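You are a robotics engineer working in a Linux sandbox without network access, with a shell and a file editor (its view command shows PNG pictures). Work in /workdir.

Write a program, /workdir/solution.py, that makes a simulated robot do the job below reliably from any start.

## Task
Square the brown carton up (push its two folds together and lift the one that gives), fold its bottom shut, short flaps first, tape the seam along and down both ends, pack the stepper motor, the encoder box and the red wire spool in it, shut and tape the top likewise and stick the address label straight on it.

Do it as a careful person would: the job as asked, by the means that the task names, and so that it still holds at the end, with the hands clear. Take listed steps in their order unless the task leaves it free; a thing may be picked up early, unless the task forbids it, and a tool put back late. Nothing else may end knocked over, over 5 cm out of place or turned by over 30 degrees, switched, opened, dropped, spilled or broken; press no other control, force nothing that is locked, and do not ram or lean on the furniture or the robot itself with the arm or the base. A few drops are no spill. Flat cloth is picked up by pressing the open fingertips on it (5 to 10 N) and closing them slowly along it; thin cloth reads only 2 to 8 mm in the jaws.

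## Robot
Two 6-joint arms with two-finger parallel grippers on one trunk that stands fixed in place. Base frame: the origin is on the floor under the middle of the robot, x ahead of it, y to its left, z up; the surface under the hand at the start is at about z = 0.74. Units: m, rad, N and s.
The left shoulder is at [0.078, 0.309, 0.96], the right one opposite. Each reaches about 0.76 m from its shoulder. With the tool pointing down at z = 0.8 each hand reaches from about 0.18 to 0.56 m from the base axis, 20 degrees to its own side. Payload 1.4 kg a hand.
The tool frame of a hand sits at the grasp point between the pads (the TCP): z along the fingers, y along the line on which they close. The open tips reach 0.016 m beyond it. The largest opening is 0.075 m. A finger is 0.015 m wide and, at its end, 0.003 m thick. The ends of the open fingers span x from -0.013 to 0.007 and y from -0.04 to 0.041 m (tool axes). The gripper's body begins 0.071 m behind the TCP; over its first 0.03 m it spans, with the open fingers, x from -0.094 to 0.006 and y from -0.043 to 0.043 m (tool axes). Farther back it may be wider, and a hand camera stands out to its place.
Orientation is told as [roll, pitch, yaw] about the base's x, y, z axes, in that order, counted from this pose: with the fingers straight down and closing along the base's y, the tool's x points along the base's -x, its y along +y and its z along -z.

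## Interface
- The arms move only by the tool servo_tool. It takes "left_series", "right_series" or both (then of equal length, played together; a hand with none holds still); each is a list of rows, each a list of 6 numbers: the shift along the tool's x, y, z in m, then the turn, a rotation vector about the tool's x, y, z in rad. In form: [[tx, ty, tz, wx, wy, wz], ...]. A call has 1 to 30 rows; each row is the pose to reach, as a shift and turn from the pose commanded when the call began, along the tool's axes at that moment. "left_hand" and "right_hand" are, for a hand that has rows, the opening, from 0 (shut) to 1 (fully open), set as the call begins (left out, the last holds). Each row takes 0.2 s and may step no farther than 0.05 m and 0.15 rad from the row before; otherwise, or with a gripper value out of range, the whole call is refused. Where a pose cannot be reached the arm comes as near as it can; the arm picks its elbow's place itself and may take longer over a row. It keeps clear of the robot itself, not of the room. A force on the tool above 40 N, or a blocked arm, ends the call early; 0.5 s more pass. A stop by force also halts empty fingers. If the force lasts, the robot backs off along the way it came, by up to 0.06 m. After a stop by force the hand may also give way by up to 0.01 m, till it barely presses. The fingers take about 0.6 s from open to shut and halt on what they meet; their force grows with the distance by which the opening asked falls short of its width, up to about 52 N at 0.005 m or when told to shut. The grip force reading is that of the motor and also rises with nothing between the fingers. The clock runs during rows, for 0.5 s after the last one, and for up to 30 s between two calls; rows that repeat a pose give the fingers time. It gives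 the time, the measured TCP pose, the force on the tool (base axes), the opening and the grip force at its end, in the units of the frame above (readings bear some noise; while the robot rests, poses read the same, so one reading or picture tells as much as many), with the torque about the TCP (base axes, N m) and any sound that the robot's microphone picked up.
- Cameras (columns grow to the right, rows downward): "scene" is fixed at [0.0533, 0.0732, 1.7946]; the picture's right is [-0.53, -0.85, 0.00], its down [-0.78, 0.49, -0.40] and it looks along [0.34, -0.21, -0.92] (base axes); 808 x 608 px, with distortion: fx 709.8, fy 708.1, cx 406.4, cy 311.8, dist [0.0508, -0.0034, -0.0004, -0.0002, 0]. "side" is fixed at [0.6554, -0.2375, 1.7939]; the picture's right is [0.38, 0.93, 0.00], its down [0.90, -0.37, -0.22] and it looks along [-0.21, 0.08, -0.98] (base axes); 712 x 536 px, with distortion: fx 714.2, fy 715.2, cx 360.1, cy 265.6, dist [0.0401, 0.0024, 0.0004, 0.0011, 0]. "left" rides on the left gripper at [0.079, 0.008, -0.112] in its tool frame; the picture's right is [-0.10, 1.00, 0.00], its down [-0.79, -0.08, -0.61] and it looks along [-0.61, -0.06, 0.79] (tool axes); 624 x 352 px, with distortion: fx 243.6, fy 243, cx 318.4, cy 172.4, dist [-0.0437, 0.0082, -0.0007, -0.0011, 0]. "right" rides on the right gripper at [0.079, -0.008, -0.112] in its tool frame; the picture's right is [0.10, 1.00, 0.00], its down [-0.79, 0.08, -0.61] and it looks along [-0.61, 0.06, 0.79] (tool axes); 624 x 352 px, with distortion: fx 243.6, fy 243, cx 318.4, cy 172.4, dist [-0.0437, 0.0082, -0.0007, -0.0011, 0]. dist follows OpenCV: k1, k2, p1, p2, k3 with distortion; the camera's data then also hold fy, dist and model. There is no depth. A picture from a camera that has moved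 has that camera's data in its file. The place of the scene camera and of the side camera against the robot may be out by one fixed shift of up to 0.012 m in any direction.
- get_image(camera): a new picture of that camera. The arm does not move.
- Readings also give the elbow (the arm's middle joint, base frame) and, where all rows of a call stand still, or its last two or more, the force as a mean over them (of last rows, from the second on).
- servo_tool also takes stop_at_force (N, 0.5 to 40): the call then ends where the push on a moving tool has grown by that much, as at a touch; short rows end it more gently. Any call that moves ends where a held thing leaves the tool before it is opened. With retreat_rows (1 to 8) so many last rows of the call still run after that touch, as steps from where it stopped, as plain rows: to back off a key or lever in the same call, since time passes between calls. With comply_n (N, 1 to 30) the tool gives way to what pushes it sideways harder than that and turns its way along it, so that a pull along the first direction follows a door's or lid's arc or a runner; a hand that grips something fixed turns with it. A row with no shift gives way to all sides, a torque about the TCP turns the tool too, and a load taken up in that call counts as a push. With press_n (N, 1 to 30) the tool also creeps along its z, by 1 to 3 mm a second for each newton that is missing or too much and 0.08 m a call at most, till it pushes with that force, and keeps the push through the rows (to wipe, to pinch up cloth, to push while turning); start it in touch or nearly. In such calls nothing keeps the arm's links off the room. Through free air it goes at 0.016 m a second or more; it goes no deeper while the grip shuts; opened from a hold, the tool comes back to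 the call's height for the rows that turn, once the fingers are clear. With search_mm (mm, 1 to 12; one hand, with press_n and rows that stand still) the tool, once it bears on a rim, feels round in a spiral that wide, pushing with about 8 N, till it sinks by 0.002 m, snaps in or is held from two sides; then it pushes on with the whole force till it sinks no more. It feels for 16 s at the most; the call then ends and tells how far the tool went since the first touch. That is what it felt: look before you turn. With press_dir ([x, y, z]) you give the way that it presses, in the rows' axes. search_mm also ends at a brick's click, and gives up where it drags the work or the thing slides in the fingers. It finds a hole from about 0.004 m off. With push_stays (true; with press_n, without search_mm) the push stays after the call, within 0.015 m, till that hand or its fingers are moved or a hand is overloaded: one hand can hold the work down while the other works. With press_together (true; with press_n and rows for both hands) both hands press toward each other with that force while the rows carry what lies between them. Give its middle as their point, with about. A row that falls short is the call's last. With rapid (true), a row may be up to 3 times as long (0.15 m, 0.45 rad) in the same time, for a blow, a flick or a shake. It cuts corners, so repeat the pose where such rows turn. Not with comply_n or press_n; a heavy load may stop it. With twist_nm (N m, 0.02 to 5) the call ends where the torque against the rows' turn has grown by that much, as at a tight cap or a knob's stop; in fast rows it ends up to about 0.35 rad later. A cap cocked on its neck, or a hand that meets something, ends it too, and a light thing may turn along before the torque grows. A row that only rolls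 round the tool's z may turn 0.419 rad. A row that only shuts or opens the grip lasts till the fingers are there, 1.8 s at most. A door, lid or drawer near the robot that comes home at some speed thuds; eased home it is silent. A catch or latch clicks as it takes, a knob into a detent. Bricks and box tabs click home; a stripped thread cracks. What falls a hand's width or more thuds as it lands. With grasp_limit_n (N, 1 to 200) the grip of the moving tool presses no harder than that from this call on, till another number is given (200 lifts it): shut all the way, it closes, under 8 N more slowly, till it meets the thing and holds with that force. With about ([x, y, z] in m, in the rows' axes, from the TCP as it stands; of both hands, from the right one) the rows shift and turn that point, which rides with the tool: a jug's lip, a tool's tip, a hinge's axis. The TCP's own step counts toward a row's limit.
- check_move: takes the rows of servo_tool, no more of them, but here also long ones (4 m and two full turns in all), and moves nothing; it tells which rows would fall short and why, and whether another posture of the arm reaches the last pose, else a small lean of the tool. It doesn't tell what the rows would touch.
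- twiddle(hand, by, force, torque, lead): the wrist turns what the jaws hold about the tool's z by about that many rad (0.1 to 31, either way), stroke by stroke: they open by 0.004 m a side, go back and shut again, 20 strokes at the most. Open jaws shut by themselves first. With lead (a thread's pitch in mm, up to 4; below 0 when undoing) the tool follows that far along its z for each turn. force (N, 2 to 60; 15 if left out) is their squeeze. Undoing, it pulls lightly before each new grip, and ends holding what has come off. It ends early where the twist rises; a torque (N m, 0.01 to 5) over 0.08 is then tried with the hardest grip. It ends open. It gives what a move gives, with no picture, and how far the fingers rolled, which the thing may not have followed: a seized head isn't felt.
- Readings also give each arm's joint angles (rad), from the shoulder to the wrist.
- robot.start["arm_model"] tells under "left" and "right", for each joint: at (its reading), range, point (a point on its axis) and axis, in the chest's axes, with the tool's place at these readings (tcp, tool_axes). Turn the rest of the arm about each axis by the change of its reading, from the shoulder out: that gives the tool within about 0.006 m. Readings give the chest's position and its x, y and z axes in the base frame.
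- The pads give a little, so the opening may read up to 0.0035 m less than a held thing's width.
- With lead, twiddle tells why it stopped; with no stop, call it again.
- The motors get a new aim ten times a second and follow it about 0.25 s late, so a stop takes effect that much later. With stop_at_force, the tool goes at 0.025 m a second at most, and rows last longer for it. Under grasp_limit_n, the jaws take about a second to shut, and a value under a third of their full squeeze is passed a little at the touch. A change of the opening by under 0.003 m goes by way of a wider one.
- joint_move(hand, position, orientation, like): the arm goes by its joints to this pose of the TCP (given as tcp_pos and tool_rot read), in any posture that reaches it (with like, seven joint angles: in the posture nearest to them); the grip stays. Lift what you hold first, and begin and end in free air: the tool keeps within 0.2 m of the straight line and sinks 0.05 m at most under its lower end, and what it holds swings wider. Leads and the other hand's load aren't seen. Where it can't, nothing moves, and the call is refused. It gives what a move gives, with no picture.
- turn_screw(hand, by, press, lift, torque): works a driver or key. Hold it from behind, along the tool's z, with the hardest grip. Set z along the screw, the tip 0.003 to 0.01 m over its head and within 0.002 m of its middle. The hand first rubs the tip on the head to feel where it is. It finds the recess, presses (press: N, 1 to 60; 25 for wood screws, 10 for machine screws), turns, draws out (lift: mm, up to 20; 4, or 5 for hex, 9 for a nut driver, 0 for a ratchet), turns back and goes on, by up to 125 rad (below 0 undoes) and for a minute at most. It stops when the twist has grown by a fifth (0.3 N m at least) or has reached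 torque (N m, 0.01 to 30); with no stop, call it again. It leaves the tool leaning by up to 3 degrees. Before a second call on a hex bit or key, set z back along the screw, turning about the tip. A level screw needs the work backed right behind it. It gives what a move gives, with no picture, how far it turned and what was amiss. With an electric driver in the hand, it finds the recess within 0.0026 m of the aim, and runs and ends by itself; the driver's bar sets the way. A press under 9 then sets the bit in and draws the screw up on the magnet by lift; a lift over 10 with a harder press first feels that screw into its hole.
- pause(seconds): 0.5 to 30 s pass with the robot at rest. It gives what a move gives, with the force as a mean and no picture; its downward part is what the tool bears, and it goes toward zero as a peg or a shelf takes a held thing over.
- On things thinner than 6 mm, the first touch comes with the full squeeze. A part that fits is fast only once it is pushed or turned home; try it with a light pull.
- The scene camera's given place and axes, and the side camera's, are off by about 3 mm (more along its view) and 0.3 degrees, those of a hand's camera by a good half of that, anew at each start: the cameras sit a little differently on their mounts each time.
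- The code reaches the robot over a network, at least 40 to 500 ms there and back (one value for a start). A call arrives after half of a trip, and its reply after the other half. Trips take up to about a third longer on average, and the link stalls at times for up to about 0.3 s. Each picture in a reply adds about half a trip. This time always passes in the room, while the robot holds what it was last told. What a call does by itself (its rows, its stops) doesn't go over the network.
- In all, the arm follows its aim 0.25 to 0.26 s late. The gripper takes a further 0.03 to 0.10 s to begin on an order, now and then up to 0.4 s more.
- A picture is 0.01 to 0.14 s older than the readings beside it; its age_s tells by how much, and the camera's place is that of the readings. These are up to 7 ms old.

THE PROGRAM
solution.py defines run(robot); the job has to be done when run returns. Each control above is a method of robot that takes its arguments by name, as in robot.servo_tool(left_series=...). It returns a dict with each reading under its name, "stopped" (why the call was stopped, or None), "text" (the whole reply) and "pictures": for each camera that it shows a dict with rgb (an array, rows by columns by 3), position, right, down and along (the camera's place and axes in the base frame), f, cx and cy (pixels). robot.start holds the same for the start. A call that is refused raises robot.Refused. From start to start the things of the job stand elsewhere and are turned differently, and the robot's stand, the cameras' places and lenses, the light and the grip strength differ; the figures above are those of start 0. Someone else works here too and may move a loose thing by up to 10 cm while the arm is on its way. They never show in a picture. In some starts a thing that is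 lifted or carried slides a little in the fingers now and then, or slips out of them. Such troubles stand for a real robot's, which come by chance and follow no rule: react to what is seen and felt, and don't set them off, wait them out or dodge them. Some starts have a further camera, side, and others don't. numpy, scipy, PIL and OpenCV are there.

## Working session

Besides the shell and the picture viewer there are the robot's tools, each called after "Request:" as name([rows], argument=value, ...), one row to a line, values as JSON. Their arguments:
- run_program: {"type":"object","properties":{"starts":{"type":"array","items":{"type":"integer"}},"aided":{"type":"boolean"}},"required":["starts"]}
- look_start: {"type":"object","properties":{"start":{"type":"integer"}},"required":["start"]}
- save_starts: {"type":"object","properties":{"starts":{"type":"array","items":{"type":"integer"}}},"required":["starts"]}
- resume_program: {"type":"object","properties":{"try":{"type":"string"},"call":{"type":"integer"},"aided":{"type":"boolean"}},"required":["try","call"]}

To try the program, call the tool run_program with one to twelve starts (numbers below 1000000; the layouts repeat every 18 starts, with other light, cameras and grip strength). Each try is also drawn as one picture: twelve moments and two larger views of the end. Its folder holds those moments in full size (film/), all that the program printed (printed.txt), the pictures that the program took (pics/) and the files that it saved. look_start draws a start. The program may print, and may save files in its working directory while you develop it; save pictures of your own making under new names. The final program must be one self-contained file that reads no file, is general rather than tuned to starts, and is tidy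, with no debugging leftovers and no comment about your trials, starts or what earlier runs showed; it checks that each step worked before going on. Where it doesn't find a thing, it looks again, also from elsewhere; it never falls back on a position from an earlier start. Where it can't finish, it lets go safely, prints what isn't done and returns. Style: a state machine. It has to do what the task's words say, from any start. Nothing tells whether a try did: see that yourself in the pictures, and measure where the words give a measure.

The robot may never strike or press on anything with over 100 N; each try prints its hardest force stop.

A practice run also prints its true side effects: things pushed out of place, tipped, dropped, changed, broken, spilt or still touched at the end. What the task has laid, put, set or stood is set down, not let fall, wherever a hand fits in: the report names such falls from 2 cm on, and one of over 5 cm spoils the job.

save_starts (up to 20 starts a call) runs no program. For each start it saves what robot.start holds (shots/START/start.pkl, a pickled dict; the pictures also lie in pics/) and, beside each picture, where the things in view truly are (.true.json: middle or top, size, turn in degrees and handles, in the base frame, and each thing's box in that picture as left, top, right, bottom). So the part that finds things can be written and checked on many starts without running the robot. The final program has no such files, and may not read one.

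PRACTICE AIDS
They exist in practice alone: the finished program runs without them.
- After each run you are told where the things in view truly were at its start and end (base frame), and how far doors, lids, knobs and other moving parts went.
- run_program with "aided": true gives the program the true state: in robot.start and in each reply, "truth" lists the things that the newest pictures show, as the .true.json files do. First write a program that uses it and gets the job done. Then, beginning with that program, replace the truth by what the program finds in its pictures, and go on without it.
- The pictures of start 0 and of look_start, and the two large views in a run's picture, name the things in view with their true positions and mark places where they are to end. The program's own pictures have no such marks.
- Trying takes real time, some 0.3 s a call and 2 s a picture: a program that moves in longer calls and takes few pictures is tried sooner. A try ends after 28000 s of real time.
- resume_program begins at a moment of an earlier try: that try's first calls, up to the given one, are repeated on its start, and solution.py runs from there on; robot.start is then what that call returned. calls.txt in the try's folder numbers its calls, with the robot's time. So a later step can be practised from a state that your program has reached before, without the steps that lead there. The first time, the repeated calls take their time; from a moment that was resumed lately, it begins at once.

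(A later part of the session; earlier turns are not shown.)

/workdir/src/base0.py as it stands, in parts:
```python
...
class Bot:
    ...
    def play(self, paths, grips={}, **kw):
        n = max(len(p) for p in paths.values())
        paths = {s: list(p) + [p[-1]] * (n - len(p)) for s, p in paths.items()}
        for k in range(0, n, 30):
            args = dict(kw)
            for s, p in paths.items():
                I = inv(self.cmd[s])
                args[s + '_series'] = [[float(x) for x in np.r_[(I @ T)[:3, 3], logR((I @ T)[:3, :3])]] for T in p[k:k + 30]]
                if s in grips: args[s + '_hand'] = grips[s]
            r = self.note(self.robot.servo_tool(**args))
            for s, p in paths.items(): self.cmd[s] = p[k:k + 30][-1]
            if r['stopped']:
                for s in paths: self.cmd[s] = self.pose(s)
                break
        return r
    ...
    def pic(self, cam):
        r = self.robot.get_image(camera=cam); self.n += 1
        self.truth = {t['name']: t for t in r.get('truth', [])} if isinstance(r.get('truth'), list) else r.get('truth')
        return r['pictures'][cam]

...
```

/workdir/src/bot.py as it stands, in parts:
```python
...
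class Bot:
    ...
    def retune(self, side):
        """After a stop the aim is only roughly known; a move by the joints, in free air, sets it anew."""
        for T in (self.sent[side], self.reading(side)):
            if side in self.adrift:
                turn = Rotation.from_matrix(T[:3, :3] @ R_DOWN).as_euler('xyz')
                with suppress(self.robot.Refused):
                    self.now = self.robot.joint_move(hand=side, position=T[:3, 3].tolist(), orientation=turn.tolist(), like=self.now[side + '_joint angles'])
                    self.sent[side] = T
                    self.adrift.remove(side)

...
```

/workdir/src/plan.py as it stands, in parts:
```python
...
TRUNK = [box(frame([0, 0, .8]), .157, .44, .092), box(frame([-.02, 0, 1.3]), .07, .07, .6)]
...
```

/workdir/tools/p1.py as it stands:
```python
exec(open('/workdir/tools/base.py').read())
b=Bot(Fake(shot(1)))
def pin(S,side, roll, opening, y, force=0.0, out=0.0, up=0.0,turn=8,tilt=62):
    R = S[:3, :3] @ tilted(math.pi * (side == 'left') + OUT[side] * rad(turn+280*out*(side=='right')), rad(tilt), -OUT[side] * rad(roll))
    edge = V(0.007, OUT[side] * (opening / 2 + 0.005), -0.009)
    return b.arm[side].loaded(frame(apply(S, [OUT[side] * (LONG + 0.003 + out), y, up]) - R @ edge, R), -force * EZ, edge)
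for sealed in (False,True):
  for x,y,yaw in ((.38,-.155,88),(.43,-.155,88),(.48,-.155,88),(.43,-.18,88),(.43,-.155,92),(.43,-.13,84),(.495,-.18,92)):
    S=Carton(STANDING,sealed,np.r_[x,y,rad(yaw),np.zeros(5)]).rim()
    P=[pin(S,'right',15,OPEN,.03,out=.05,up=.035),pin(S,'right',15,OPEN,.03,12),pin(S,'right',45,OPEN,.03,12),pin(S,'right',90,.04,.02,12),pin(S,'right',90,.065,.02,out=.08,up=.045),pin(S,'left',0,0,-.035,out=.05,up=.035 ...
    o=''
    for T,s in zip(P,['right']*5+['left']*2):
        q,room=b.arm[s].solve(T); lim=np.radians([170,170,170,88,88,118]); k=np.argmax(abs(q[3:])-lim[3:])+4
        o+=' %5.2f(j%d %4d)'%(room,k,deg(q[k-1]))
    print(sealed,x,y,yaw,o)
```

```bash
cd /workdir
sed -n 654,806p src/job.py; cat runs/055_start233/printed.txt; ls runs/055_start233 runs/055_start233/pics 2>/dev/null | head -30
```

```text
    def square_up(self):
        """Folds the walls on past square, so that they spring back to square."""
        bot = self.bot
        self.examine([self.carton.leaning(rad(shear)) for shear in (-82, -64, -42, -10)], folds=0.02)
        angle = 90 + deg(self.carton.numbers[3])
        if angle > 78 - 6 * self.visits['square_up']:
            return 'stand_up'
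        F = on_table(*self.carton.leaning(0).numbers[:3])
        if angle < 13:
            self.places[FLAT], self.carton = self.carton.leaning(-math.pi / 2).numbers[:3], None
            return 'align'
        along, stop, lean, fork = F[:3, 0], self.backstop(F, LONG + 0.012, rad(54)), rad(23), 0.064

        def corner(degrees, tilt, right=0.0, up=0.0):
            """The open right hand astride the upper right edge: one finger pushes that on, the other bears on the upper wall."""
            a = rad(degrees)
            edge = V(-LONG - BOARD - 2 * SHORT * math.cos(a) - right, 0, 2 * BOARD + 2 * SHORT * math.sin(a) + up)
            outer = edge + fork * math.sin(lean) * V(1 / math.tan(max(a, math.pi / 2 - lean)), 0, -1)
            R = Rz(heading(along) - math.pi / 2) @ Rx(lean) @ tilted(0, rad(tilt))
            return tip_at(apply(F, outer + fork / 2 * V(math.cos(lean), 0, math.sin(lean))), R)

        def press(degrees, push, down, right=0.0):
            return bot.arm['right'].loaded(corner(degrees, tilt, right), push * along - down * EZ)
        tilt = max((15, 25, 35), key=lambda t: min(self.limb('right').rate([corner(a, t) for a in (angle, 90, 115)], TRUNK)[1].min(), 0.9))
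        self.both_to({'left': shifted(stop, 0, 0, 0.025), 'right': corner(angle, tilt, 0.02, 0.05)}, {'left': 0.0, 'right': fork})
        stop = self.touch_table({'left': stop})['left']
        bot.move({'right': [corner(angle, tilt, 0.016, 0.004), corner(angle, tilt)]}, 0.1)
        F = shifted(F, 0.01 * along)
        bot.move({'right': [press(a, 2, np.interp(a, (45, 90), (0, 4))) for a in np.linspace(angle, 92, 7)]}, 0.08, rest=1)
        self.note('bear', (bot.pose('right') - corner(92, tilt))[:3, 3])
        if bot.pose('right')[2, 3] < corner(92, tilt)[2, 3] - 0.007:
            raise Trouble('the carton has slipped from under the hand')
        bot.move({'left': stop})
        bot.move({'right': [press(100, 2, 6), press(107, 1, 10)]}, 0.08, rest=1)
        self.note('bear', (bot.pose('right') - corner(107, tilt))[:3, 3])
        bot.move({'left': [shifted(stop, 0.03 * along + 0.015 * EZ), shifted(stop, 0.08 * along + 0.08 * EZ)]}, 0.15)
        self.travel('left', tip_at(tip_of(stop) + 0.13 * along + 0.17 * EZ, tilted(rad(-40), rad(45))))
        # From here on it is enough to press down: the lower wall slides away to the right.
        bot.move({'right': [press(118, 0, 10, 0.02), press(137, 0, 10, 0.065)]}, 0.06, rest=2)
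        self.note('bear', (bot.pose('right') - corner(135, tilt, 0.06))[:3, 3])
        bot.move({'right': [press(130, 0, 3, 0.055), press(115, 0, 3, 0.03), press(100, 0, 2, 0.005), corner(88, tilt), corner(86, tilt, 0.015, 0.06)]}, 0.08)
        self.note('free')
        self.carton = self.carton.changed(place=[*F[:2, 3], heading(along)], shear=0)
        return 'square_up'

    def end_grasp(self, side, path, offset, spins):
        """The poses in which a hand's closed tips best bear on its end of the carton along the path, and their mark."""
        out, askew = OUT[side] * EX, Rz(heading(path[4][:3, 0]))
        slants = [(rad(slant), V(0, math.cos(a), math.sin(a))) for slant in range(15, 46 if spins.any() else 66, 10) for a in np.radians(range(0, 360, 15))]
        Rs = np.array([axes_zy(d * math.sin(s) - out * math.cos(s), np.cross(out, d)) @ Rz(rad(roll)) for s, d in slants for roll in range(0, 360, 20)])
        ways = np.array([tip_at(apply(T, (LONG + BOARD + 0.004) * out + offset), askew @ Rs @ Rz(-OUT[side] * spin)) for T, spin in zip(path, spins)])
        limb, boxes = self.limb(side, 0), self.obstacles(None, [CARTON])
        q, mark = limb.rate(ways[0], boxes + self.carton.boxes())
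        for poses in [shifted(ways[k], 0.035 * path[k][:3, :3] @ out) for k in (0, -1)] + list(ways[1:]):
            ok = mark > -0.3
            mark[ok] = np.minimum(mark[ok], limb.rate(poses[ok], boxes, False)[1])
        best = np.argmax(np.minimum(mark, 0.7) - Rs[:, :, 2] @ out - 0.02 * ((q - self.bot.angles(side)) ** 2).sum(1))
        return ways[:, best], mark[best]

    def carry(self, stance, place):
        """Takes the carton by its ends between both hands and brings it to this stance and place; tells if they had room for that.

        To tip it over, they take it on the near side, so that its weight turns it, and they spin along.
        As long as no flap holds it square, they bear somewhat askew, so that their squeeze squares it."""
        bot, start, shear, shares = self.bot, self.carton, self.carton.numbers[3], np.r_[np.linspace(0, 1, 9), 1]
        steps = [start._replace(stance=start.stance + t * (stance - start.stance)).changed(place=start.numbers[:3] + t * (place - start.numbers[:3]), shear=0)
                 for t in shares]
        tipped = stance != start.stance
        offset = tipped * (V(0, -0.002, 0.03) if start.stance == LYING else V(0, -0.032, 0.008))
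        askew = start.slack() * (0.008 - (0.02 if shear < 0 else 0.045) * shear)
        path = [shifted(step.pose(), 0, 0, 0.027 * (tipped and 0 < k < 9)) for k, step in enumerate(steps)]
        ways, marks = zip(*(self.end_grasp(side, path, offset + OUT[side] * askew * EY, (stance - start.stance) * shares) for side in SIDES))
        self.note('carry', *['%s %.2f' % (describe(w[0]), m) for w, m in zip(ways, marks)])
        if min(marks) < -0.1:
            return False

        def hold(k, off, force=0.0, shift=0.0):
            line = unit(tip_of(ways[0][k]) - tip_of(ways[1][k]))
            return {s: bot.arm[s].loaded(shifted(way[k], off * OUT[s] * path[k][:3, 0] + shift), force * (0.1 * tipped * EZ - OUT[s] * line))
                    for s, way in zip(SIDES, ways)}
        clear = 0.028 + 0.04 * abs(shear)
        self.both_to(hold(0, clear), dict.fromkeys(SIDES, 0.0))
        bot.settle(hold(0, clear))
        self.both([hold(0, 0), hold(0, -0.003, 5)], 0.04)
        self.note('squeezed')
        self.both([hold(k, -0.003, 5) for k in range(1, 9)], 0.12)
        lack = np.mean([(way[8] - bot.pose(s))[:3, 3] for s, way in zip(SIDES, ways)], 0)
        self.note('carried', lack)
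        shift = lack.clip(-0.015, 0.015) - 0.005 * tipped * EZ
        self.both([hold(-1, -0.003, 5, shift), hold(-1, 0, 0, shift), hold(-1, 0.03, 0, shift)], 0.05)
        self.carton = steps[-1]
        self.note('released')
        return True

    def bring(self, yaw):
        """Slides the standing carton to the work spot and squares it, unless it stands so; tells whether it had to."""
        spot = self.work_spot(yaw)
        leeway = V(0.016, 0.025, rad(4), rad(7 if self.carton.slack() else 90)) * (1 + 0.4 * self.visits['bring'])
        astray = (abs(self.carton.numbers[:4] - [*spot, rad(2)]) > leeway).any()
        self.visits['bring'] = astray * (self.visits['bring'] + 1)
        if astray and not self.carry(STANDING, spot):
            raise Trouble('the hands have no room to take the carton')
        return astray

    def stand_up(self):
        """Turns the carton so that its open end is up."""
        if self.doubts:
            self.examine(self.doubts)
            if self.carton.sealed:
                self.carton = self.carton.turned(self.stance_seen())
            self.doubts = []
        if self.carton.stance == STANDING:
            return 'flare' if self.carton.sealed else 'fold_short'
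        self.doubts = [self.carton] + [self.carton._replace(stance=stance).changed(place=self.work_spot()) for stance in (LYING, STANDING)]
        if not any(self.carry(self.carton.stance + tip, self.work_spot()) for tip in (math.pi / 2, 0)):
            raise Trouble('the hands have no room to take the carton')
        return 'stand_up'

    def on_short_flap(self, side, face, folds, tilts):
        """A hand's closed tips on the outer (1) or inner (-1) face of the short flap on its side, at these folds."""
        bearing = heading(-self.carton.hinge(END[side], 0)[:3, 0])
        strokes = [[tip_at(apply(self.carton.hinge(END[side], rad(fold)), [0.005 * face, 0, 0.058 - 0.003 * face]), tilted(bearing + OUT[side] * rad(turn), rad(tilt)))
                    for fold, tilt in zip(folds, tilts)] for turn in (15, 5, 25, -5, 35, 45, 55)]
        marks = [min(self.limb(side, 0).rate([shifted(way[0], 0, 0, 0.05 * (face < 0))] + way, TRUNK)[1].min(), 0.7) for way in strokes]
        self.note(side, describe(strokes[np.argmax(marks)][0]), max(marks))
        return strokes[np.argmax(marks)]

    def fold_short(self):
        """Folds both short flaps far down into the carton, so that they stay well inclined."""
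        bot = self.bot
        self.examine()
        if self.bring(90):
            return 'fold_short'
        self.carton = self.carton.changed(shear=0)
        folds = np.linspace(*((-75, 140) if self.carton.sealed else (-35, 160)), 9)
        ways = {s: self.on_short_flap(s, 1, folds, np.interp(folds, (0, 90, 135), (60, 44, 29))) for s in SIDES}
        self.both_to({s: ways[s][0] for s in SIDES}, dict.fromkeys(SIDES, 0.0))
        bot.settle({s: ways[s][0] for s in SIDES})
        upright, halfway, before = np.argmin(abs(folds)), np.argmin(abs(folds - 60)), self.carton
        bot.move({s: ways[s][1:halfway + 1] for s in SIDES}, 0.1)
        self.note('half', *[gap(bot.pose(s), ways[s][halfway])[0] for s in SIDES])
        jammed = any(gap(bot.pose(s), ways[s][halfway])[0] > 0.035 for s in SIDES)
        if not jammed:
            bot.move({s: ways[s][halfway + 1:] + ways[s][-1:] for s in SIDES}, 0.1, rest=2)
        self.note('short')
        bot.move({s: (ways[s][upright:upright + 1] if jammed else ways[s][-3:3:-1]) + [shifted(ways[s][upright - jammed], 0, 0, 0.03)] for s in SIDES}, 0.13)
        self.carton = before.changed(folds=np.radians((-10, 0, -10, 0) if jammed else SHORT_IN))
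        self.examine()
        if (abs(self.carton.numbers - before.numbers)[:4] < [0.025, 0.025, rad(12), rad(8)]).all():
            return 'spread' if jammed else 'fold_long'
        self.carton = self.carton.changed(folds=0)
        return 'fold_short'

runs/055_start233:
calls.txt
film.png
printed.txt
solution.py
```

```bash
cd /workdir; for f in runs/05[0-4]_start*/log.txt; do echo -n "$(echo $f | cut -d/ -f2): "; awk '/^== .* fold_short/{exit} /^== .*(square_up|stand_up)/{p=1} p&&/fit brown carton|fit carton|fit .*share/{s=$0; sub(/.*share /,"",s); sub(/err [^ ]* /,"",s); sub(/C[0-9,-]* /,"",s); gsub(/ +/," ",s); a[++n]=substr(s,1,52)} END{print a[n-1] " => " a[n]}' $f; done | cut -c1-150
```

```text
050_start11: 0.73 [-12 1 0 0 0]y-88 t0 rw:76  => 0.74 [5 3 1 7 5]=
050_start12: 0.88 [-13 0 0 0 0]y-92 t0 rw:76  => 0.87 [-15 0 -1 2 2]=
050_start13: 0.78 [-13 0 0 0 0]y-90 t0 rw:76  => 0.88 [ 0 0 -4 0 1]=
050_start14: 0.79 [-13 1 0 0 0]y-91 t0 rw:76  => 0.87 [ 1 1 -2 2 1]=
050_start15: 0.86 [-13 0 0 0 0]y-90 t0 rw:77  => 0.85 [-2 0 -3 -1 0]=
050_start16: 0.90 [-13 0 0 0 0]y-93 t0 rw:77  => 0.88 [ 5 3 -2 0 1]=
050_start17: 0.82 [-14 1 0 0 0]y-91 t0 rw:75  => 0.87 [-31 2 -1 0 2]=
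050_start7: 0.82 [-11 0 0 0 0]rw:77  => 0.86 [-2 0 -2 3 1]y-87 t90 rw:87 
050_start8: 0.82 [-13 0 0 0 -1]= => 0.88 [ 4 0 -5 0 1]=
050_start9: 0.78 [-12 0 0 0 0]rw:77  => 0.86 [ 4 1 -3 3 0]y-89 t90 rw:93 
051_start108: 0.78 [-10 1 0 0 0]y-87 t0 rw:79  => 0.89 [ 5 1 -3 3 -1]=
051_start109: 0.83 [-13 0 0 0 0]rw:76  => 0.88 [ 6 1 -2 0 0]y-92 t90 rw:93 
051_start110: 0.81 [-12 0 0 0 0]y-86 t0 rw:76  => 0.86 [ 5 -1 -3 0 1]=
051_start111: 0.80 [-13 1 0 0 0]rw:76  => 0.86 [ 4 -6 -4 2 2]y-89 t90 rw:94 
051_start112: 0.80 [-12 0 0 0 0]y-86 t0 lb:5 rw:77  => 0.88 [ 5 -1 -5 2 2]=
051_start113: 0.88 [-14 0 0 0 0]y-95 t0 rw:76  => 0.85 [ 4 -4 -2 3 0]=
051_start114: 0.82 [-12 0 0 0 0]y-88 t0 rw:78  => 0.86 [ 3 0 -6 0 1]=
051_start115: 0.80 [-12 0 0 0 0]y-85 t0 rw:77  => 0.71 [ 6 0 -1 0 8]=
051_start118: 0.86 [-5 0 0 0 0]y-89 t0 rw:84  => 0.94 [ 7 -1 -4 0 3]=
051_start120: 0.90 [-12 0 0 0 0]y-93 t0 rw:77  => 0.85 [-7 0 0 3 1]=
051_start123: 0.81 [-12 0 0 0 0]y-88 t0 rw:78  => 0.90 [ 5 0 -5 1 1]=
051_start125: 0.80 [-13 1 0 0 0]y-90 t0 rw:76  => 0.88 [-15 0 -1 -1 5]=
052_start126: 0.86 [-12 1 0 0 0]y-91 t0 rw:77  => 0.89 [ 5 1 -2 1 -1]=
052_start127: 0.89 [-13 0 0 0 0]y-90 t0 rw:76  => 0.91 [ 4 -5 -2 2 0]=
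052_start128: 0.87 [-11 0 0 0 0]y-87 t0 rw:78  => 0.87 [ 1 0 -2 3 0]=
052_start129: 0.81 [-14 0 0 0 0]y-85 t0 rw:76  => 0.90 [ 4 -3 -3 2 0]=
052_start130: 0.81 [-13 0 0 0 0]y-85 t0 rw:77  => 0.87 [ 5 0 -4 3 0]=
052_start132: 0.84 [-13 0 0 0 0]y-90 t0 rw:76  => 0.84 [-12 -1 -6 0 1]=
052_start134: 0.81 [-13 0 0 0 0]y-88 t0 rw:78  => 0.88 [-29 2 -3 1 1]=
052_start135: 0.78 [-13 1 0 0 1]y-88 t0 rw:77  => 0.88 [ 0 -4 -1 4 0]=
052_start137: 0.82 [-13 0 0 0 0]y-89 t0 rw:75  => 0.77 [4 2 1 7 5]=
052_start138: 0.90 [-12 1 0 0 0]y-91 t0 rw:77  => 0.88 [-2 1 -1 3 1]=
052_start139: 0.83 [-15 0 0 0 0]y-90 t0 rw:75  => 0.88 [ 3 0 -5 0 1]=
052_start142: 0.85 [-13 0 0 0 0]y-92 t0 rw:77  => 0.86 [ 4 -4 0 -4 -1]=
054_start200: 0.85 [-6 0 0 0 0]y-87 t0 rw:84  => 0.84 [-5 0 -1 0 0]=
054_start202: 0.84 [-13 0 0 0 0]rw:77  => 0.88 [ 5 -2 -4 1 2]y-87 t90 rw:94 
054_start203: 0.89 [-12 0 0 0 0]y-96 t0 rw:78  => 0.84 [ 0 0 -3 2 0]=
054_start204: 0.81 [-14 0 0 0 0]y-88 t0 rw:77  => 0.86 [-12 -1 -5 0 1]=
054_start206: 0.84 [-11 4 -3 8 -2]y-88 t0 lb:5 rw:78  => 0.80 [1 3 0 3 3]=
054_start207: 0.80 [-9 0 0 0 -1]y-88 t0 rw:79  => 0.80 [ 0 -4 -4 0 -1]=
054_start209: 0.76 [-11 0 0 0 0]y-88 t0 rw:78  => 0.75 [-2 4 3 10 5]=
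054_start210: 0.87 [-5 0 0 0 0]y-91 t0 rw:84  => 0.88 [-1 0 -1 2 1]=
054_start212: 0.76 [-11 0 0 0 0]y-83 t0 rw:78  => 0.89 [ 5 -1 0 -2 0]=
054_start213: 0.80 [-12 1 0 0 0]y-90 t0 rw:77  => 0.90 [-5 1 -4 2 0]=
054_start214: 0.92 [-12 0 0 0 0]y-92 t0 rw:78  => 0.89 [ 5 -4 -3 1 0]=
054_start216: 0.83 [-13 1 0 0 0]y-90 t0 rw:77  => 0.89 [ 1 1 -3 2 0]=
```

```bash
cd /workdir; awk '$2>150 && $2<420{print $1,$2,$4}' runs/055_start233/calls.txt | sed 's/servo_tool/S/;s/get_image/I/;s/joint_move/J/' | tr '\n' '|'; ls -la v/; sed -n 546,650p src/job.py
```

```text
80 153.3 S|81 155.7 S|82 157.5 S|83 159.8 S|84 160.7 S|85 161.5 S|86 163.5 S|87 167.0 S|88 167.0 I|89 168.7 S|90 168.8 I|91 171.0 S|92 174.8 S|93 176.6 S|94 178.0 S|95 179.1 S|96 180.9 S|97 183.9 S|98 184.0 I|99 185.8 S|100 185.9 I|101 191.4 S|102 194.2 S|103 195.1 S|104 197.1 S|105 198.1 S|106 198.8 S|107 200.8 S|108 202.9 S|109 204.1 S|110 205.3 S|111 206.5 S|112 207.9 S|113 209.1 S|114 211.9 S|115 213.5 S|116 215.2 S|117 215.3 I|118 217.1 S|119 217.2 I|120 219.0 S|121 220.6 S|122 221.3 S|123 223.3 S|124 224.3 S|125 225.1 S|126 227.1 S|127 229.1 S|128 230.3 S|129 231.4 S|130 232.6 S|131 233.8 S|132 235.0 S|133 237.8 S|134 239.4 S|135 241.2 S|136 241.3 I|137 243.1 S|138 243.2 I|139 245.0 S|140 246.6 S|141 247.4 S|142 249.3 S|143 250.1 S|144 250.9 S|145 252.9 S|146 254.7 S|147 255.9 S|148 257.1 S|149 258.2 S|150 259.7 S|151 261.1 S|152 264.4 S|153 266.6 S|154 268.3 S|155 268.4 I|156 270.7 S|157 270.7 I|158 274.4 S|159 276.2 S|160 277.0 S|161 279.0 S|162 280.4 S|163 283.9 S|164 284.7 S|165 286.3 S|166 287.9 S|167 290.6 S|168 292.6 S|169 295.6 S|170 298.6 S|171 298.6 I|172 300.9 S|173 300.9 I|174 308.5 S|175 311.8 S|176 312.6 S|177 315.2 S|178 319.2 S|179 321.6 S|180 324.4 S|181 324.4 I|182 327.2 S|183 327.2 I|184 340.9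 S|185 347.8 S|186 348.6 S|187 351.3 S|188 355.5 S|189 358.2 S|190 362.5 S|191 362.6 I|192 364.4 S|193 364.5 I|194 370.0 S|195 371.9 S|196 372.7 S|197 374.5 S|198 376.7 S|199 378.5 S|200 380.8 S|201 380.8 I|202 384.1 S|203 384.2 I|204 391.6 S|205 396.6 S|206 397.4 S|207 399.6 S|208 402.4 S|209 404.8 S|210 408.0 S|211 408.1 I|212 410.4 S|213 410.5 I|214 414.0 S|215 416.9 S|216 417.7 S|217 419.6 S|total 2220
drwxr-xr-x  2 agent agent    4096 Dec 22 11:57 .
drwxr-xr-x 12 agent agent    4096 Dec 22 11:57 ..
-rw-r--r--  1 agent agent  772790 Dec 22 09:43 a.png
-rw-r--r--  1 agent agent 1375717 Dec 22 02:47 b.png
-rw-r--r--  1 agent agent  113305 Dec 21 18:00 cal.pkl
    def align(self):
        """Slides the flat carton to its spot under two fingertips."""
        bot = self.bot
        self.sight(FLAT, SIDES, (0.3, 0.33))
        start = self.places[FLAT]
        step = self.flat_spot() - start
        step[2] = wrap(step[2])
        if (abs(step) < [0.03, 0.018, rad(6)]).all():
            return 'raise_fold'
        if min(map(self.spare_room, ITEMS)) < 0.025:
            return 'make_room'
        step /= max(1, abs(step[2]) / rad(50))
        ways = {}
        for side in SIDES:
            spots = [V(*(start + t * step)[:2], TABLE + 0.009) + OUT[side] * 0.1 * level(math.pi / 2 + (t - 0.5) * step[2]) for t in np.linspace(0, 1, 5)]
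            Rs = orientations(range(-120, 121, 15), (20, 30, 40, 50), (0,))
            Rs = Rs[Rs[:, 1, 2] * OUT[side] < -0.1]
            marks = np.min([self.limb(side, 0).rate(tip_at(p, Rs), self.obstacles(None, [FLAT]))[1] for p in spots], 0)
            ways[side] = [tip_at(p, Rs[np.argmax(marks - 0.1 * Rs[:, 1, 2] * OUT[side] - 0.3 * Rs[:, 2, 2])]) for p in spots]
            self.note(side, describe(ways[side][0]), marks.max())
        self.both_to({s: shifted(ways[s][0], 0, 0, 0.03) for s in SIDES}, dict.fromkeys(SIDES, 0.0))
        bot.move({s: bot.arm[s].loaded(ways[s][0], -6 * EZ) for s in SIDES}, 0.08)
        ends = {s: (bot.pose(s) + ways[s][-1] - ways[s][0])[:3, 3] for s in SIDES}
        self.note('pressed')
        bot.move({s: [bot.arm[s].loaded(T, -6 * EZ) for T in ways[s][1:]] for s in SIDES}, 0.07)
        for _ in range(3):
            lack = {s: (ends[s] - bot.pose(s)[:3, 3]) * [1, 1, 0] for s in SIDES}
            self.note('dragged', *lack.values())
            if max(map(norm, lack.values())) > 0.006:
                bot.move({s: shifted(bot.aim(s), lack[s].clip(-0.02, 0.02)) for s in SIDES}, 0.07)
        bot.move({s: [bot.pose(s), shifted(bot.pose(s), 0, 0, 0.05)] for s in SIDES}, 0.12)
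        self.places[FLAT] = start + step
        return 'align'

    def both_to(self, goals, openings):
        """Both hands to their poses, first the one whose goal is freer of the other arm."""
        def room(side):
            q = self.bot.arm[side].solve(goals[side])[0]
            return self.limb(side).clearance(q[None], self.obstacles(side)[-1:]).min()
        order = sorted(SIDES, key=room, reverse=True)
        if room(order[0]) < 0.02:
            self.park(order[1])
        for side in order:
            self.travel(side, goals[side], openings[side])

    def backstop(self, F, reach, tilt):
        """The left fingertips, lying this far to the left of F and pointing at it."""
        tip = apply(F, [reach + .003 * math.cos(tilt), 0, .003 * math.sin(tilt)])
        return self.best('left', tip, [tilted(heading(-F[:3, 0]) + rad(turn), tilt, rad(roll)) for turn in (0, 12, 24, 36) for roll in (-90, 90)])

    def touch_table(self, poses):
        """Lowers the hands until their tips rest on the table; gives the poses at the heights felt."""
        bot = self.bot
        bot.settle({s: shifted(T, 0, 0, 0.025) for s, T in poses.items()})
        bot.move({s: shifted(bot.aim(s), 0, 0, -0.036) for s in poses}, 0.03, rest=1)
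        rise = {s: tip_of(bot.pose(s))[2] - tip_of(T)[2] for s, T in poses.items()}
        if max(rise.values()) > 0.011:
            raise Trouble('a hand has come down on something')
        return {s: shifted(T, 0, 0, rise[s]) for s, T in poses.items()}

    def raise_fold(self):
        """Pushes the two folds together and lifts the right one, till the carton stands open."""
        bot, F = self.bot, on_table(*self.places[FLAT])
        along, half, attempt = F[:3, 0], LONG + SHORT, self.visits['raise_fold'] - 1
        # The carton gives most easily when the left fingertip's edge meets the crease itself.
        tilts = ((35, 0), (28, -4), (33, -9), (42, 3))[attempt % 4]
        poses = {'left': self.backstop(F, half + 0.014, rad(tilts[0])),
                 'right': self.best('right', apply(F, [-half - 0.017, 0, 0]), [tilted(heading(along), rad(tilts[1]), rad(r)) for r in (90, -90)])}
        self.both_to({s: shifted(poses[s], 0, 0, 0.025) for s in SIDES}, dict.fromkeys(SIDES, 0.0))
        poses = self.touch_table(poses)
        self.note('down')
        poses['right'] = shifted(poses['right'], 0, 0, 0.002)
        bot.move({'right': poses['right']}, 0.06)
        bot.settle({'right': poses['right']})
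        bot.move({'right': shifted(bot.aim('right'), 0.052 * along)}, 0.05, rest=1)
        self.note('touch', *[tip_of(bot.pose(s)) - tip_of(poses[s]) for s in SIDES])
        poses = {s: shifted(T, along * ((tip_of(bot.pose(s)) - tip_of(T)) @ along)) for s, T in poses.items()}

        def push(angle, force, lift=1.0):
            a, sink = rad(angle), np.interp(angle, (20, 90), (0, 0.025))
            fold = shifted(poses['right'], 2 * SHORT * (1 - math.cos(a)) * along + (2 * SHORT - sink) * math.sin(a) * EZ)
            return {'left': bot.arm['left'].loaded(poses['left'], -force * along - 5 * EZ), 'right': bot.arm['right'].loaded(fold, force * along + lift * EZ)}

        def span():
            return norm(tip_of(bot.pose('left')) - tip_of(bot.pose('right')))
        self.both([push(0, 4, 0), push(0, 10, 0)], 0.05)
        flat = span()
        self.note('push', flat)
        if abs(flat - 2 * half) > 0.02:
            raise Trouble('the fingertips have missed the folds')
        for args in ((10, 10), (12, 15), (14, 20), (25, 14), (40, 10)):
            bot.move(push(*args), 0.06)
            self.note('push', *args, span())
        opened = span() < flat - 0.012
        self.both([push(a, f) for a, f in (((55, 4), (70, 3), (90, 2), (80, 0)) if opened else ((20, 6), (3, 3), (3, 0)))], 0.08)
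        self.note('raised')
        self.both([{'left': poses['left'], 'right': push(45 * opened, 0)['right']},
                   {'left': shifted(poses['left'], 0.02 * along + 0.05 * EZ), 'right': shifted(push(30 * opened, 0)['right'], 0.05 * EZ - 0.015 * along)}], 0.1)
        self.note('free')
        if not opened:
            return 'align'
        self.carton = Carton(LYING, False, np.r_[apply(F, [SHORT + 0.008, 0, 0])[:2], heading(along), np.zeros(5)]).leaning(rad(-64))
        del self.places[FLAT]
        return 'square_up'
```

View /workdir/v/a.png

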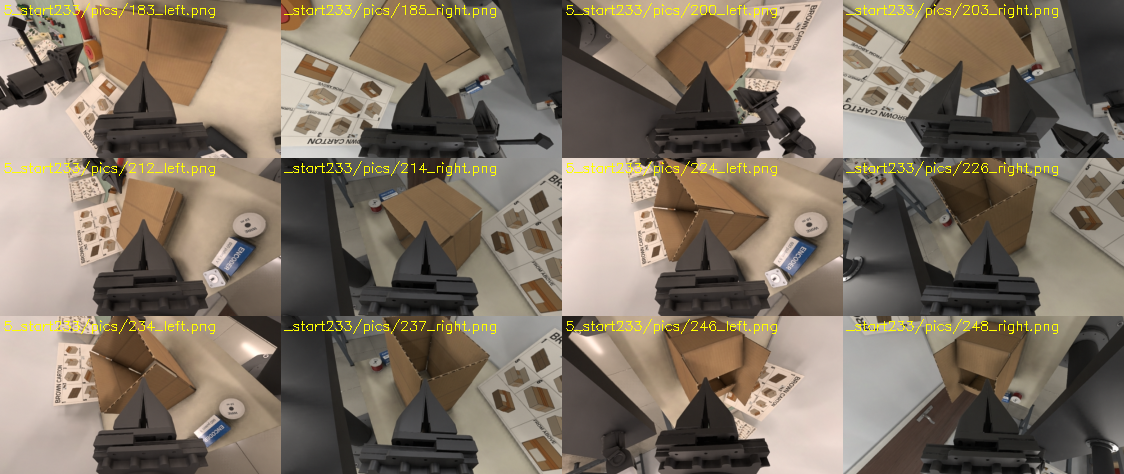

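```bash
cd /workdir; grep -h "held thing left" runs/05[35]_start*/printed.txt /dev/null -H | cut -c6-95; echo; for f in runs/04[6-9]_start*/log.txt runs/05[0-4]_start*/log.txt; do grep -H "^[a-z_]*: a move ended early.*held thing" $f | cut -c6-90; done; cat tools/tr.py tools/g3.py
```

```text
053_start204/printed.txt:return_gun: a move ended early: stopped in row 2 (right hand): th
055_start227/printed.txt:make_room: a move ended early: stopped in row 5 (left hand): the 
055_start229/printed.txt:return_gun: a move ended early: stopped in row 2 (right hand): th
055_start231/printed.txt:pack: a move ended early: stopped in row 5 (left hand): the held 
055_start231/printed.txt:tape: a move ended early: stopped in row 13 (right hand): the hel
055_start232/printed.txt:return_gun: a move ended early: stopped in row 30 (right hand): t

048_start3/log.txt:make_room: a move ended early: stopped in row 14 (left hand): the 
049_start0/log.txt:pack: a move ended early: stopped in row 7 (right hand): the held 
050_start16/log.txt:tape: a move ended early: stopped in row 1 (right hand): the held
050_start16/log.txt:pack: a move ended early: stopped in row 1 (right hand): the held
050_start7/log.txt:pack: a move ended early: stopped in row 5 (left hand): the held t
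051_start108/log.txt:make_room: a move ended early: stopped in row 5 (left hand): the
051_start108/log.txt:pack: a move ended early: stopped in row 11 (left hand): the hel
051_start108/log.txt:pack: a move ended early: stopped in row 11 (right hand): the he
051_start115/log.txt:make_room: a move ended early: stopped in row 5 (left hand): the
051_start120/log.txt:pack: a move ended early: stopped in row 10 (right hand): the he
052_start126/log.txt:tape: a move ended early: stopped in row 1 (right hand): the hel
054_start203/log.txt:pack: a move ended early: stopped in row 9 (right hand): the hel
054_start213/log.txt:return_gun: a move ended early: stopped in row 25 (right hand): 
054_start216/log.txt:return_gun: a move ended early: stopped in row 15 (right hand): 
import pickle,sys,numpy as np
st=pickle.load(open('/workdir/runs/%s_start%s/state.pkl'%(sys.argv[1],sys.argv[2]),'rb'))
last={}
for n in range(int(sys.argv[3]),int(sys.argv[4])+1):
    L=st['log'].get(n)
    if not L: continue
    out=[]
    for k in L['fresh']:
        if any(w in k for w in sys.argv[5:]):
            t=L['truth'][k]; s='%s %s y%d t%d'%(k[:7],','.join('%d'%round(1e3*x) for x in t['centre']),t.get('yaw',0),t.get('tilt',0))
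            if last.get(k)!=s: out.append(s); last[k]=s
    if out: print(n,' | '.join(out))
exec(open('/workdir/tools/base.py').read())
st=pickle.load(open('/workdir/runs/054_start213/state.pkl','rb')); arm=Arm(st['start'],'right'); limb=Limb(arm,.022,load_of(GUN,GUN_GRASP))
for L,place in((15,(.43,-.155,128)),(0,(.43,-.155,124)),(17,(.37,-.25,123)),(8,(.46,-.15,130))):
  C=Carton(STANDING,True,np.r_[place[:2],rad(place[2]),0,[math.pi/2]*4]); S=C.rim(); boxes=TRUNK+[TABLE_TOP]+C.boxes()
  goal=on_table(X0[L]+.212,GY[L],rad(20+8*(L==8)),.06)@GUN_GRASP
  for x,z in((-.2,.06),(-.2,-.05),(-.23,-.05)):
    q0,r=arm.solve(gun_at(S,V(x,0,z),82)@GUN_GRASP); way=[q0]+list(limb.route(q0,arm.solve(goal)[0],boxes))
    Q=np.concatenate([np.linspace(a,b,9 if len(way)==2 else 5) for a,b in zip(way,way[1:])]); G=arm.pose(Q)@inv(GUN_GRASP)
    low=[min((g@P)[2,3]-np.abs((g@P)[2,:3])@h for P,h in KINDS[GUN].parts)-TABLE for g in G]
    print(L,x,z,'%.2f'%r,len(way),' '.join('%d/%d'%(deg(math.acos(g[2,2])),100*l) for g,l in zip(G,low)))
```

```bash
cd /workdir; cat src/find.py
```

```text
def like_card(view):
    return np.clip(view.warm / 0.45, -0.5, 2.2) - 3 * np.clip(2 * view.red - view.warm - 0.15, 0, 0.3)


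def like_brown(view):
    return np.clip(1.6 - abs(view.warm - 0.52) / 0.15, 0, 1) * (view.red < 0.42)


def like_table(view):
    return np.clip(view.warm / 0.13, 0, 1) * np.clip(1 - view.shade / 0.8, 0, 1) * (view.warm < 0.3) + like_brown(view)


def like_red(view):
    return np.clip((2 * view.red - view.warm - 0.15) / 0.3, 0, 1)


def like_blue(view):
    return np.clip((-view.warm - 0.3) / 0.3, 0, 1)


def like_dark(view):
    return np.clip((view.shade - 0.3) / 0.4, 0, 1) * (view.warm < 0.05)


def like_thing(view):
    """Whatever is colder, redder or much darker than the table."""
    return np.clip(np.maximum(np.maximum((0.12 - view.warm) / 0.12, like_red(view)), (view.shade - 0.6) / 0.4 * (view.warm < 0.35)), 0, 1)


def like_paper(view):
    return np.clip(0.6 - 1.2 * view.shade, -0.3, 1) - np.clip(view.warm / 0.25, 0, 0.6)


def like_print(view):
    """Paper with brown pictures on it."""
    return np.clip((0.12 - view.warm) / 0.1, 0, 1) * (view.warm > -0.06) * (view.shade < 0.5) + like_brown(view)


CELL = 0.005
# Shares of an outline that must lie on edges in the pictures.
SURE, LIKELY = 0.6, 0.4
MAP = np.dstack(np.meshgrid(np.arange(0.1, 0.95, CELL), np.arange(-0.85, 0.42, CELL), indexing='ij'))


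def cells_near(place, radius):
    return np.linalg.norm(MAP - place[:2], axis=-1) < radius


def overhead(views, likeness, height):
    """A map of the table from above: the mean likeness of what the views show at this height over it."""
    points = np.dstack([MAP, np.full(MAP.shape[:2], TABLE + height)])
    total, weight = 0, 0.03
    for view in views:
        uv, depth = view.project(points)
        ray = view.pose[:3, 3] - points
        w = (depth > 0.05) * (sample(view.hidden, uv) == 0) * ray[..., 2] ** 2 / (ray ** 2).sum(-1)
        total, weight = total + w * sample(likeness(view).astype(np.float32), uv), weight + w
    return (total / weight).astype(np.float32)


def search(views, patches, yaws, allowed=True):
    """The x, y and yaw at which the patches (likeness, height, x, y, half length, half width, rim) stand out best, and how well."""
    maps = [overhead(views, *patch[:2]) for patch in patches]
    reach = int(max(math.hypot(abs(x) + a + rim, abs(y) + b + rim) for _, _, x, y, a, b, rim in patches) / CELL) + 1
    grid = CELL * np.dstack(np.mgrid[-reach:reach + 1, -reach:reach + 1])
    best = None
    for yaw in np.radians(yaws):
        score = 0
        for image, (_, _, x, y, a, b, rim) in zip(maps, patches):
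            out = (abs(grid @ Rz(yaw)[:2, :2] - [x, y]) - [a, b]).max(-1)
            inner, ring = np.clip(0.5 - out / CELL, 0, 1), (out > 0) & (out < rim)
            score = score + cv2.filter2D(image, -1, inner / inner.sum() - ring / max(ring.sum(), 1), borderType=cv2.BORDER_CONSTANT)
        score = np.where(allowed, score / len(patches), -1)
        cell = np.unravel_index(score.argmax(), score.shape)
        if best is None or score[cell] > best[1]:
            best = V(*MAP[cell], yaw), float(score[cell])
    return best


def table_edges(views, middle):
    """The x of the table's front edge and the y of its left edge, given a place on it."""
    top = overhead(views, like_table, 0)
    xs, ys = MAP[:, 0, 0], MAP[0, :, 1]

    def end(steps, strip):
        """The first of these steps at which the table has fallen off."""
        profile = np.minimum(np.percentile(strip, 75, axis=1), 0.8)
        fall = np.convolve(np.pad(profile, 4, 'edge'), [-1] * 4 + [0] + [1] * 4, 'valid') / 4
        first = np.argmax(fall > min(0.25, 0.9 * fall.max()))
        return float(steps[first + fall[first:first + 7].argmax()])
    near, beyond = xs < middle[0], ys > middle[1] + 0.2
    front = end(xs[near][::-1], top[near][::-1, abs(ys - middle[1]) < 0.4])
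    return front, end(ys[beyond], top[(xs > front) & (xs < front + 0.6)].T[beyond])


# The carton: half its inner length and width, the height of its walls, its flaps and its board.
LONG, SHORT, WALL, FLAP, BOARD = 0.11, 0.08, 0.091, 0.08, 0.0035
TUBE = WALL / 2 + FLAP
ITEMS = 'stepper motor', 'encoder box', 'red wire spool'
MOTOR, ENCODER, SPOOL = ITEMS
GUN, LABEL, LEAFLET, FLAT, CARTON = 'tape gun', 'label feeder', 'leaflet', 'flat carton', 'carton'


def part(x, y, z, *half, lean=0.0):
    return frame([x, y, z], Ry(lean)), V(*half)


# Each thing in its own frame on the table: its boxes, the patches by which it is found, its yaws and the least score of a find.
Kind = namedtuple('Kind', 'parts patches yaws least')
KINDS = {
    FLAT: Kind([part(-.08, 0, .0107, .11, TUBE, .0018), part(.08, 0, .0018, .11, TUBE, .0018),
                part(.11, 0, .008, .08, TUBE, .0018, lean=.035), part(-.11, 0, .0045, .08, TUBE, .0018, lean=.035)],
               [(like_brown, .008, 0, 0, .19, TUBE, .03)], range(0, 180, 3), .35),
    GUN: Kind([part(.036, .009, .029, .05, .05, .029), part(-.088, -.017, .029, .066, .011, .016), part(.115, -.035, .029, .04, .028, .029)],
              [(like_red, .055, .036, .009, .03, .03, .02), (like_red, .04, -.088, -.017, .066, .011, .015)], range(-180, 180, 4), .3),
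    LABEL: Kind([part(-.037, 0, .037, .06, .059, .037), part(0, 0, .075, .0475, .031, .001)],
                [(like_paper, .075, 0, 0, .0475, .031, .02), (like_dark, .075, -.073, 0, .022, .058, 0), (like_dark, .04, -.037, 0, .058, .058, .04)],
                range(90, 271, 5), .25),
    LEAFLET: Kind([part(.135, 0, .11, .04, .21, .163, lean=.63)],
                  [(like_print, 0, .03, 0, .03, .21, .025), (like_brown, .05, .04, 0, .03, .19, .02)], range(-30, 31, 3), .08),
    ENCODER: Kind([part(0, 0, .0225, .0375, .024, .0225)],
                  [(like_blue, .035, 0, 0, .0375, .024, .02)] * 2 + [(like_thing, .045, 0, 0, .0375, .024, .015)], range(0, 180, 10), .12),
    SPOOL: Kind([part(0, 0, .019, .024, .024, .019)],
                [(like_red, .018, 0, 0, .03, .03, 0)] * 3 + [(like_thing, .035, 0, 0, .022, .022, .02)], [0, 45], .07),
    MOTOR: Kind([part(0, 0, .02, .021, .021, .02), part(0, 0, .05, .003, .003, .01)],
                [(like_thing, .038, 0, 0, .021, .021, .02), (like_thing, .008, 0, 0, .021, .021, .02)], range(0, 90, 15), .15),
}


def boxes_of(name, place):
    return [box(on_table(*place) @ T, *half) for T, half in KINDS[name].parts]


def outline_of(name, place):
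    """The convex parts whose outline the cameras are to find, and the likeness by which they do."""
    T = on_table(*place)
    if name == GUN:
        return [drum(T @ frame([.036, .009, .053]), .037, .002), solids(boxes_of(name, place))[1]]
    if name == SPOOL:
        return [drum(T @ frame([0, 0, .019]), .026, .019)]
    if name == MOTOR:
        return [np.concatenate([solid(T @ frame([0, 0, .02]), *half, .02) for half in ((.021, .017), (.017, .021))])]
    return solids(boxes_of(name, place))[name == LABEL:]


LIKENESS = {FLAT: like_card, GUN: like_red, LABEL: like_paper, ENCODER: like_thing, SPOOL: like_thing, MOTOR: like_thing}


def model_of(name, place, spread=0.012):
    return Model(lambda p: outline_of(name, p), LIKENESS[name], place, [spread, spread, 0.3 if name in ITEMS else 0.08])


def clear_of(name, place, margin):
    """The cells of the map that lie this far from a thing."""
    return distances(np.dstack([MAP, np.full(MAP.shape[:2], TABLE + 0.02)]), [(T, half + EZ) for T, half in boxes_of(name, place)]) > margin


def refine(eyes, name, views, place, reaches=(10, 8, 6, 4, 3)):
    """The best fit of the thing's outline near a place, whose yaw may be unsure."""
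    turns = {ENCODER: (0, 45, 90, 135), MOTOR: (0, 30, 60)}.get(name, (0,))
    return max((eyes.fit(views, [model_of(name, place + [0, 0, rad(turn)])], reaches) for turn in turns), key=lambda fit: fit.share)


def without(views, parts):
    """The views with these parts blanked out."""
    views = [copy.copy(view) for view in views]
    for view in views:
        view.hide(parts, 2)
    return views


def item_within(views, parts):
    """Which item the colours within this outline tell, if any."""
    shares = [np.c_[like_blue(v)[inside], like_red(v)[inside], v.shade[inside] > 0.7] for v in views for inside in [v.mask(parts) > v.hidden]]
    blue, red, dark = np.concatenate(shares + [np.zeros((50, 3))]).mean(0)
    return ENCODER if blue > 0.13 else SPOOL if red > 0.025 else MOTOR if dark > 0.025 else None


def find_items(eyes, views, areas):
    """The fits of those items that the views show in their areas of the map."""
    fits, free = {}, True
    for name in sorted(areas, key=(ENCODER, SPOOL, MOTOR).index):
        area = areas[name] & free
        for _ in range(3):
            place, score = search(views, KINDS[name].patches, KINDS[name].yaws, area)
            if score < KINDS[name].least:
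                break
            fit = refine(eyes, name, views, place, (16, 12, 8, 6, 4, 3))
            parts = outline_of(name, fit.numbers)
            if fit.share > LIKELY and item_within(views, parts) == name:
                fits[name], free, views = fit, free & clear_of(name, fit.numbers, 0.012), without(views, parts)
                break
            area = area & clear_of(name, place, 0)
    return fits


def stays_left(views, place):
    """The flat carton's place, turned so that its x points to the fold that stays down: the slits lie nearer to that one."""
    def slits(x):
        points = apply(on_table(*place, .012), [(x + d, s * y, 0) for d in np.linspace(-.012, .012, 25) for y in (.07, .09, .11) for s in (-1, 1)])
        lines = [np.where(sample(v.hidden, uv) == 0, sample(v.shade, uv), np.nan) for v in views for uv in [v.project(points)[0].reshape(25, 6, 2)]]
        return np.nansum([np.ptp(line, axis=0) for line in lines])
    return place + [0, 0, math.pi * (slits(-.03) > slits(.03))]


def take_stock(eyes, views):
    """The places of all things that the views show, and the table's front and left edges; the cameras are calibrated on the way."""
    def find(name, allowed):
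        place, score = search(views, KINDS[name].patches, KINDS[name].yaws, allowed)
        if score < KINDS[name].least:
            raise Trouble('the %s is not to be seen' % name)
        return place
    eyes.balance(views)
    fit = eyes.fit(views, [model_of(FLAT, find(FLAT, True), 0.02)], (30, 24, 16, 10, 6, 4))
    places = {FLAT: stays_left(views, fit.numbers)}
    eyes.balance(views, apply(on_table(*places[FLAT], .01), [(x, y, 0) for x in np.linspace(-.15, .15, 9) for y in np.linspace(-.1, .1, 7)]))
    front, left = table_edges(views, places[FLAT])
    X, Y = MAP[..., 0] - places[FLAT][0], MAP[..., 1] - places[FLAT][1]
    free = (MAP[..., 0] > front + 0.01) & (MAP[..., 1] < left - 0.015) & clear_of(FLAT, places[FLAT], 0.012)
    for name in (GUN, LABEL, LEAFLET, ENCODER, SPOOL, MOTOR):
        places[name] = find(name, free & ((abs(X - 0.27) < 0.15) & (abs(Y) < 0.25) if name == LEAFLET else True))
        if name in ITEMS:
            places[name] = refine(eyes, name, views, places[name]).numbers
        free &= clear_of(name, places[name], 0.06 if name == GUN else -0.01 if name == LABEL else 0.012)
        if name == GUN:
            free &= (MAP[..., 1] > places[name][1]) & (MAP[..., 0] < front + 0.6)
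        if name == LEAFLET:
            free &= (MAP - places[name][:2]) @ level(places[name][2])[:2] < 0.03
    names = [name for name in places if name != LEAFLET]
    fit = eyes.fit(views, [model_of(name, places[name]) for name in names], (14, 10, 8, 6, 4, 3))
    eyes.learn(fit._replace(slack={}))
    places.update(zip(names, fit.numbers.reshape(-1, 3)))
    return places, max(front + 0.008, 0.17), left - 0.005
```

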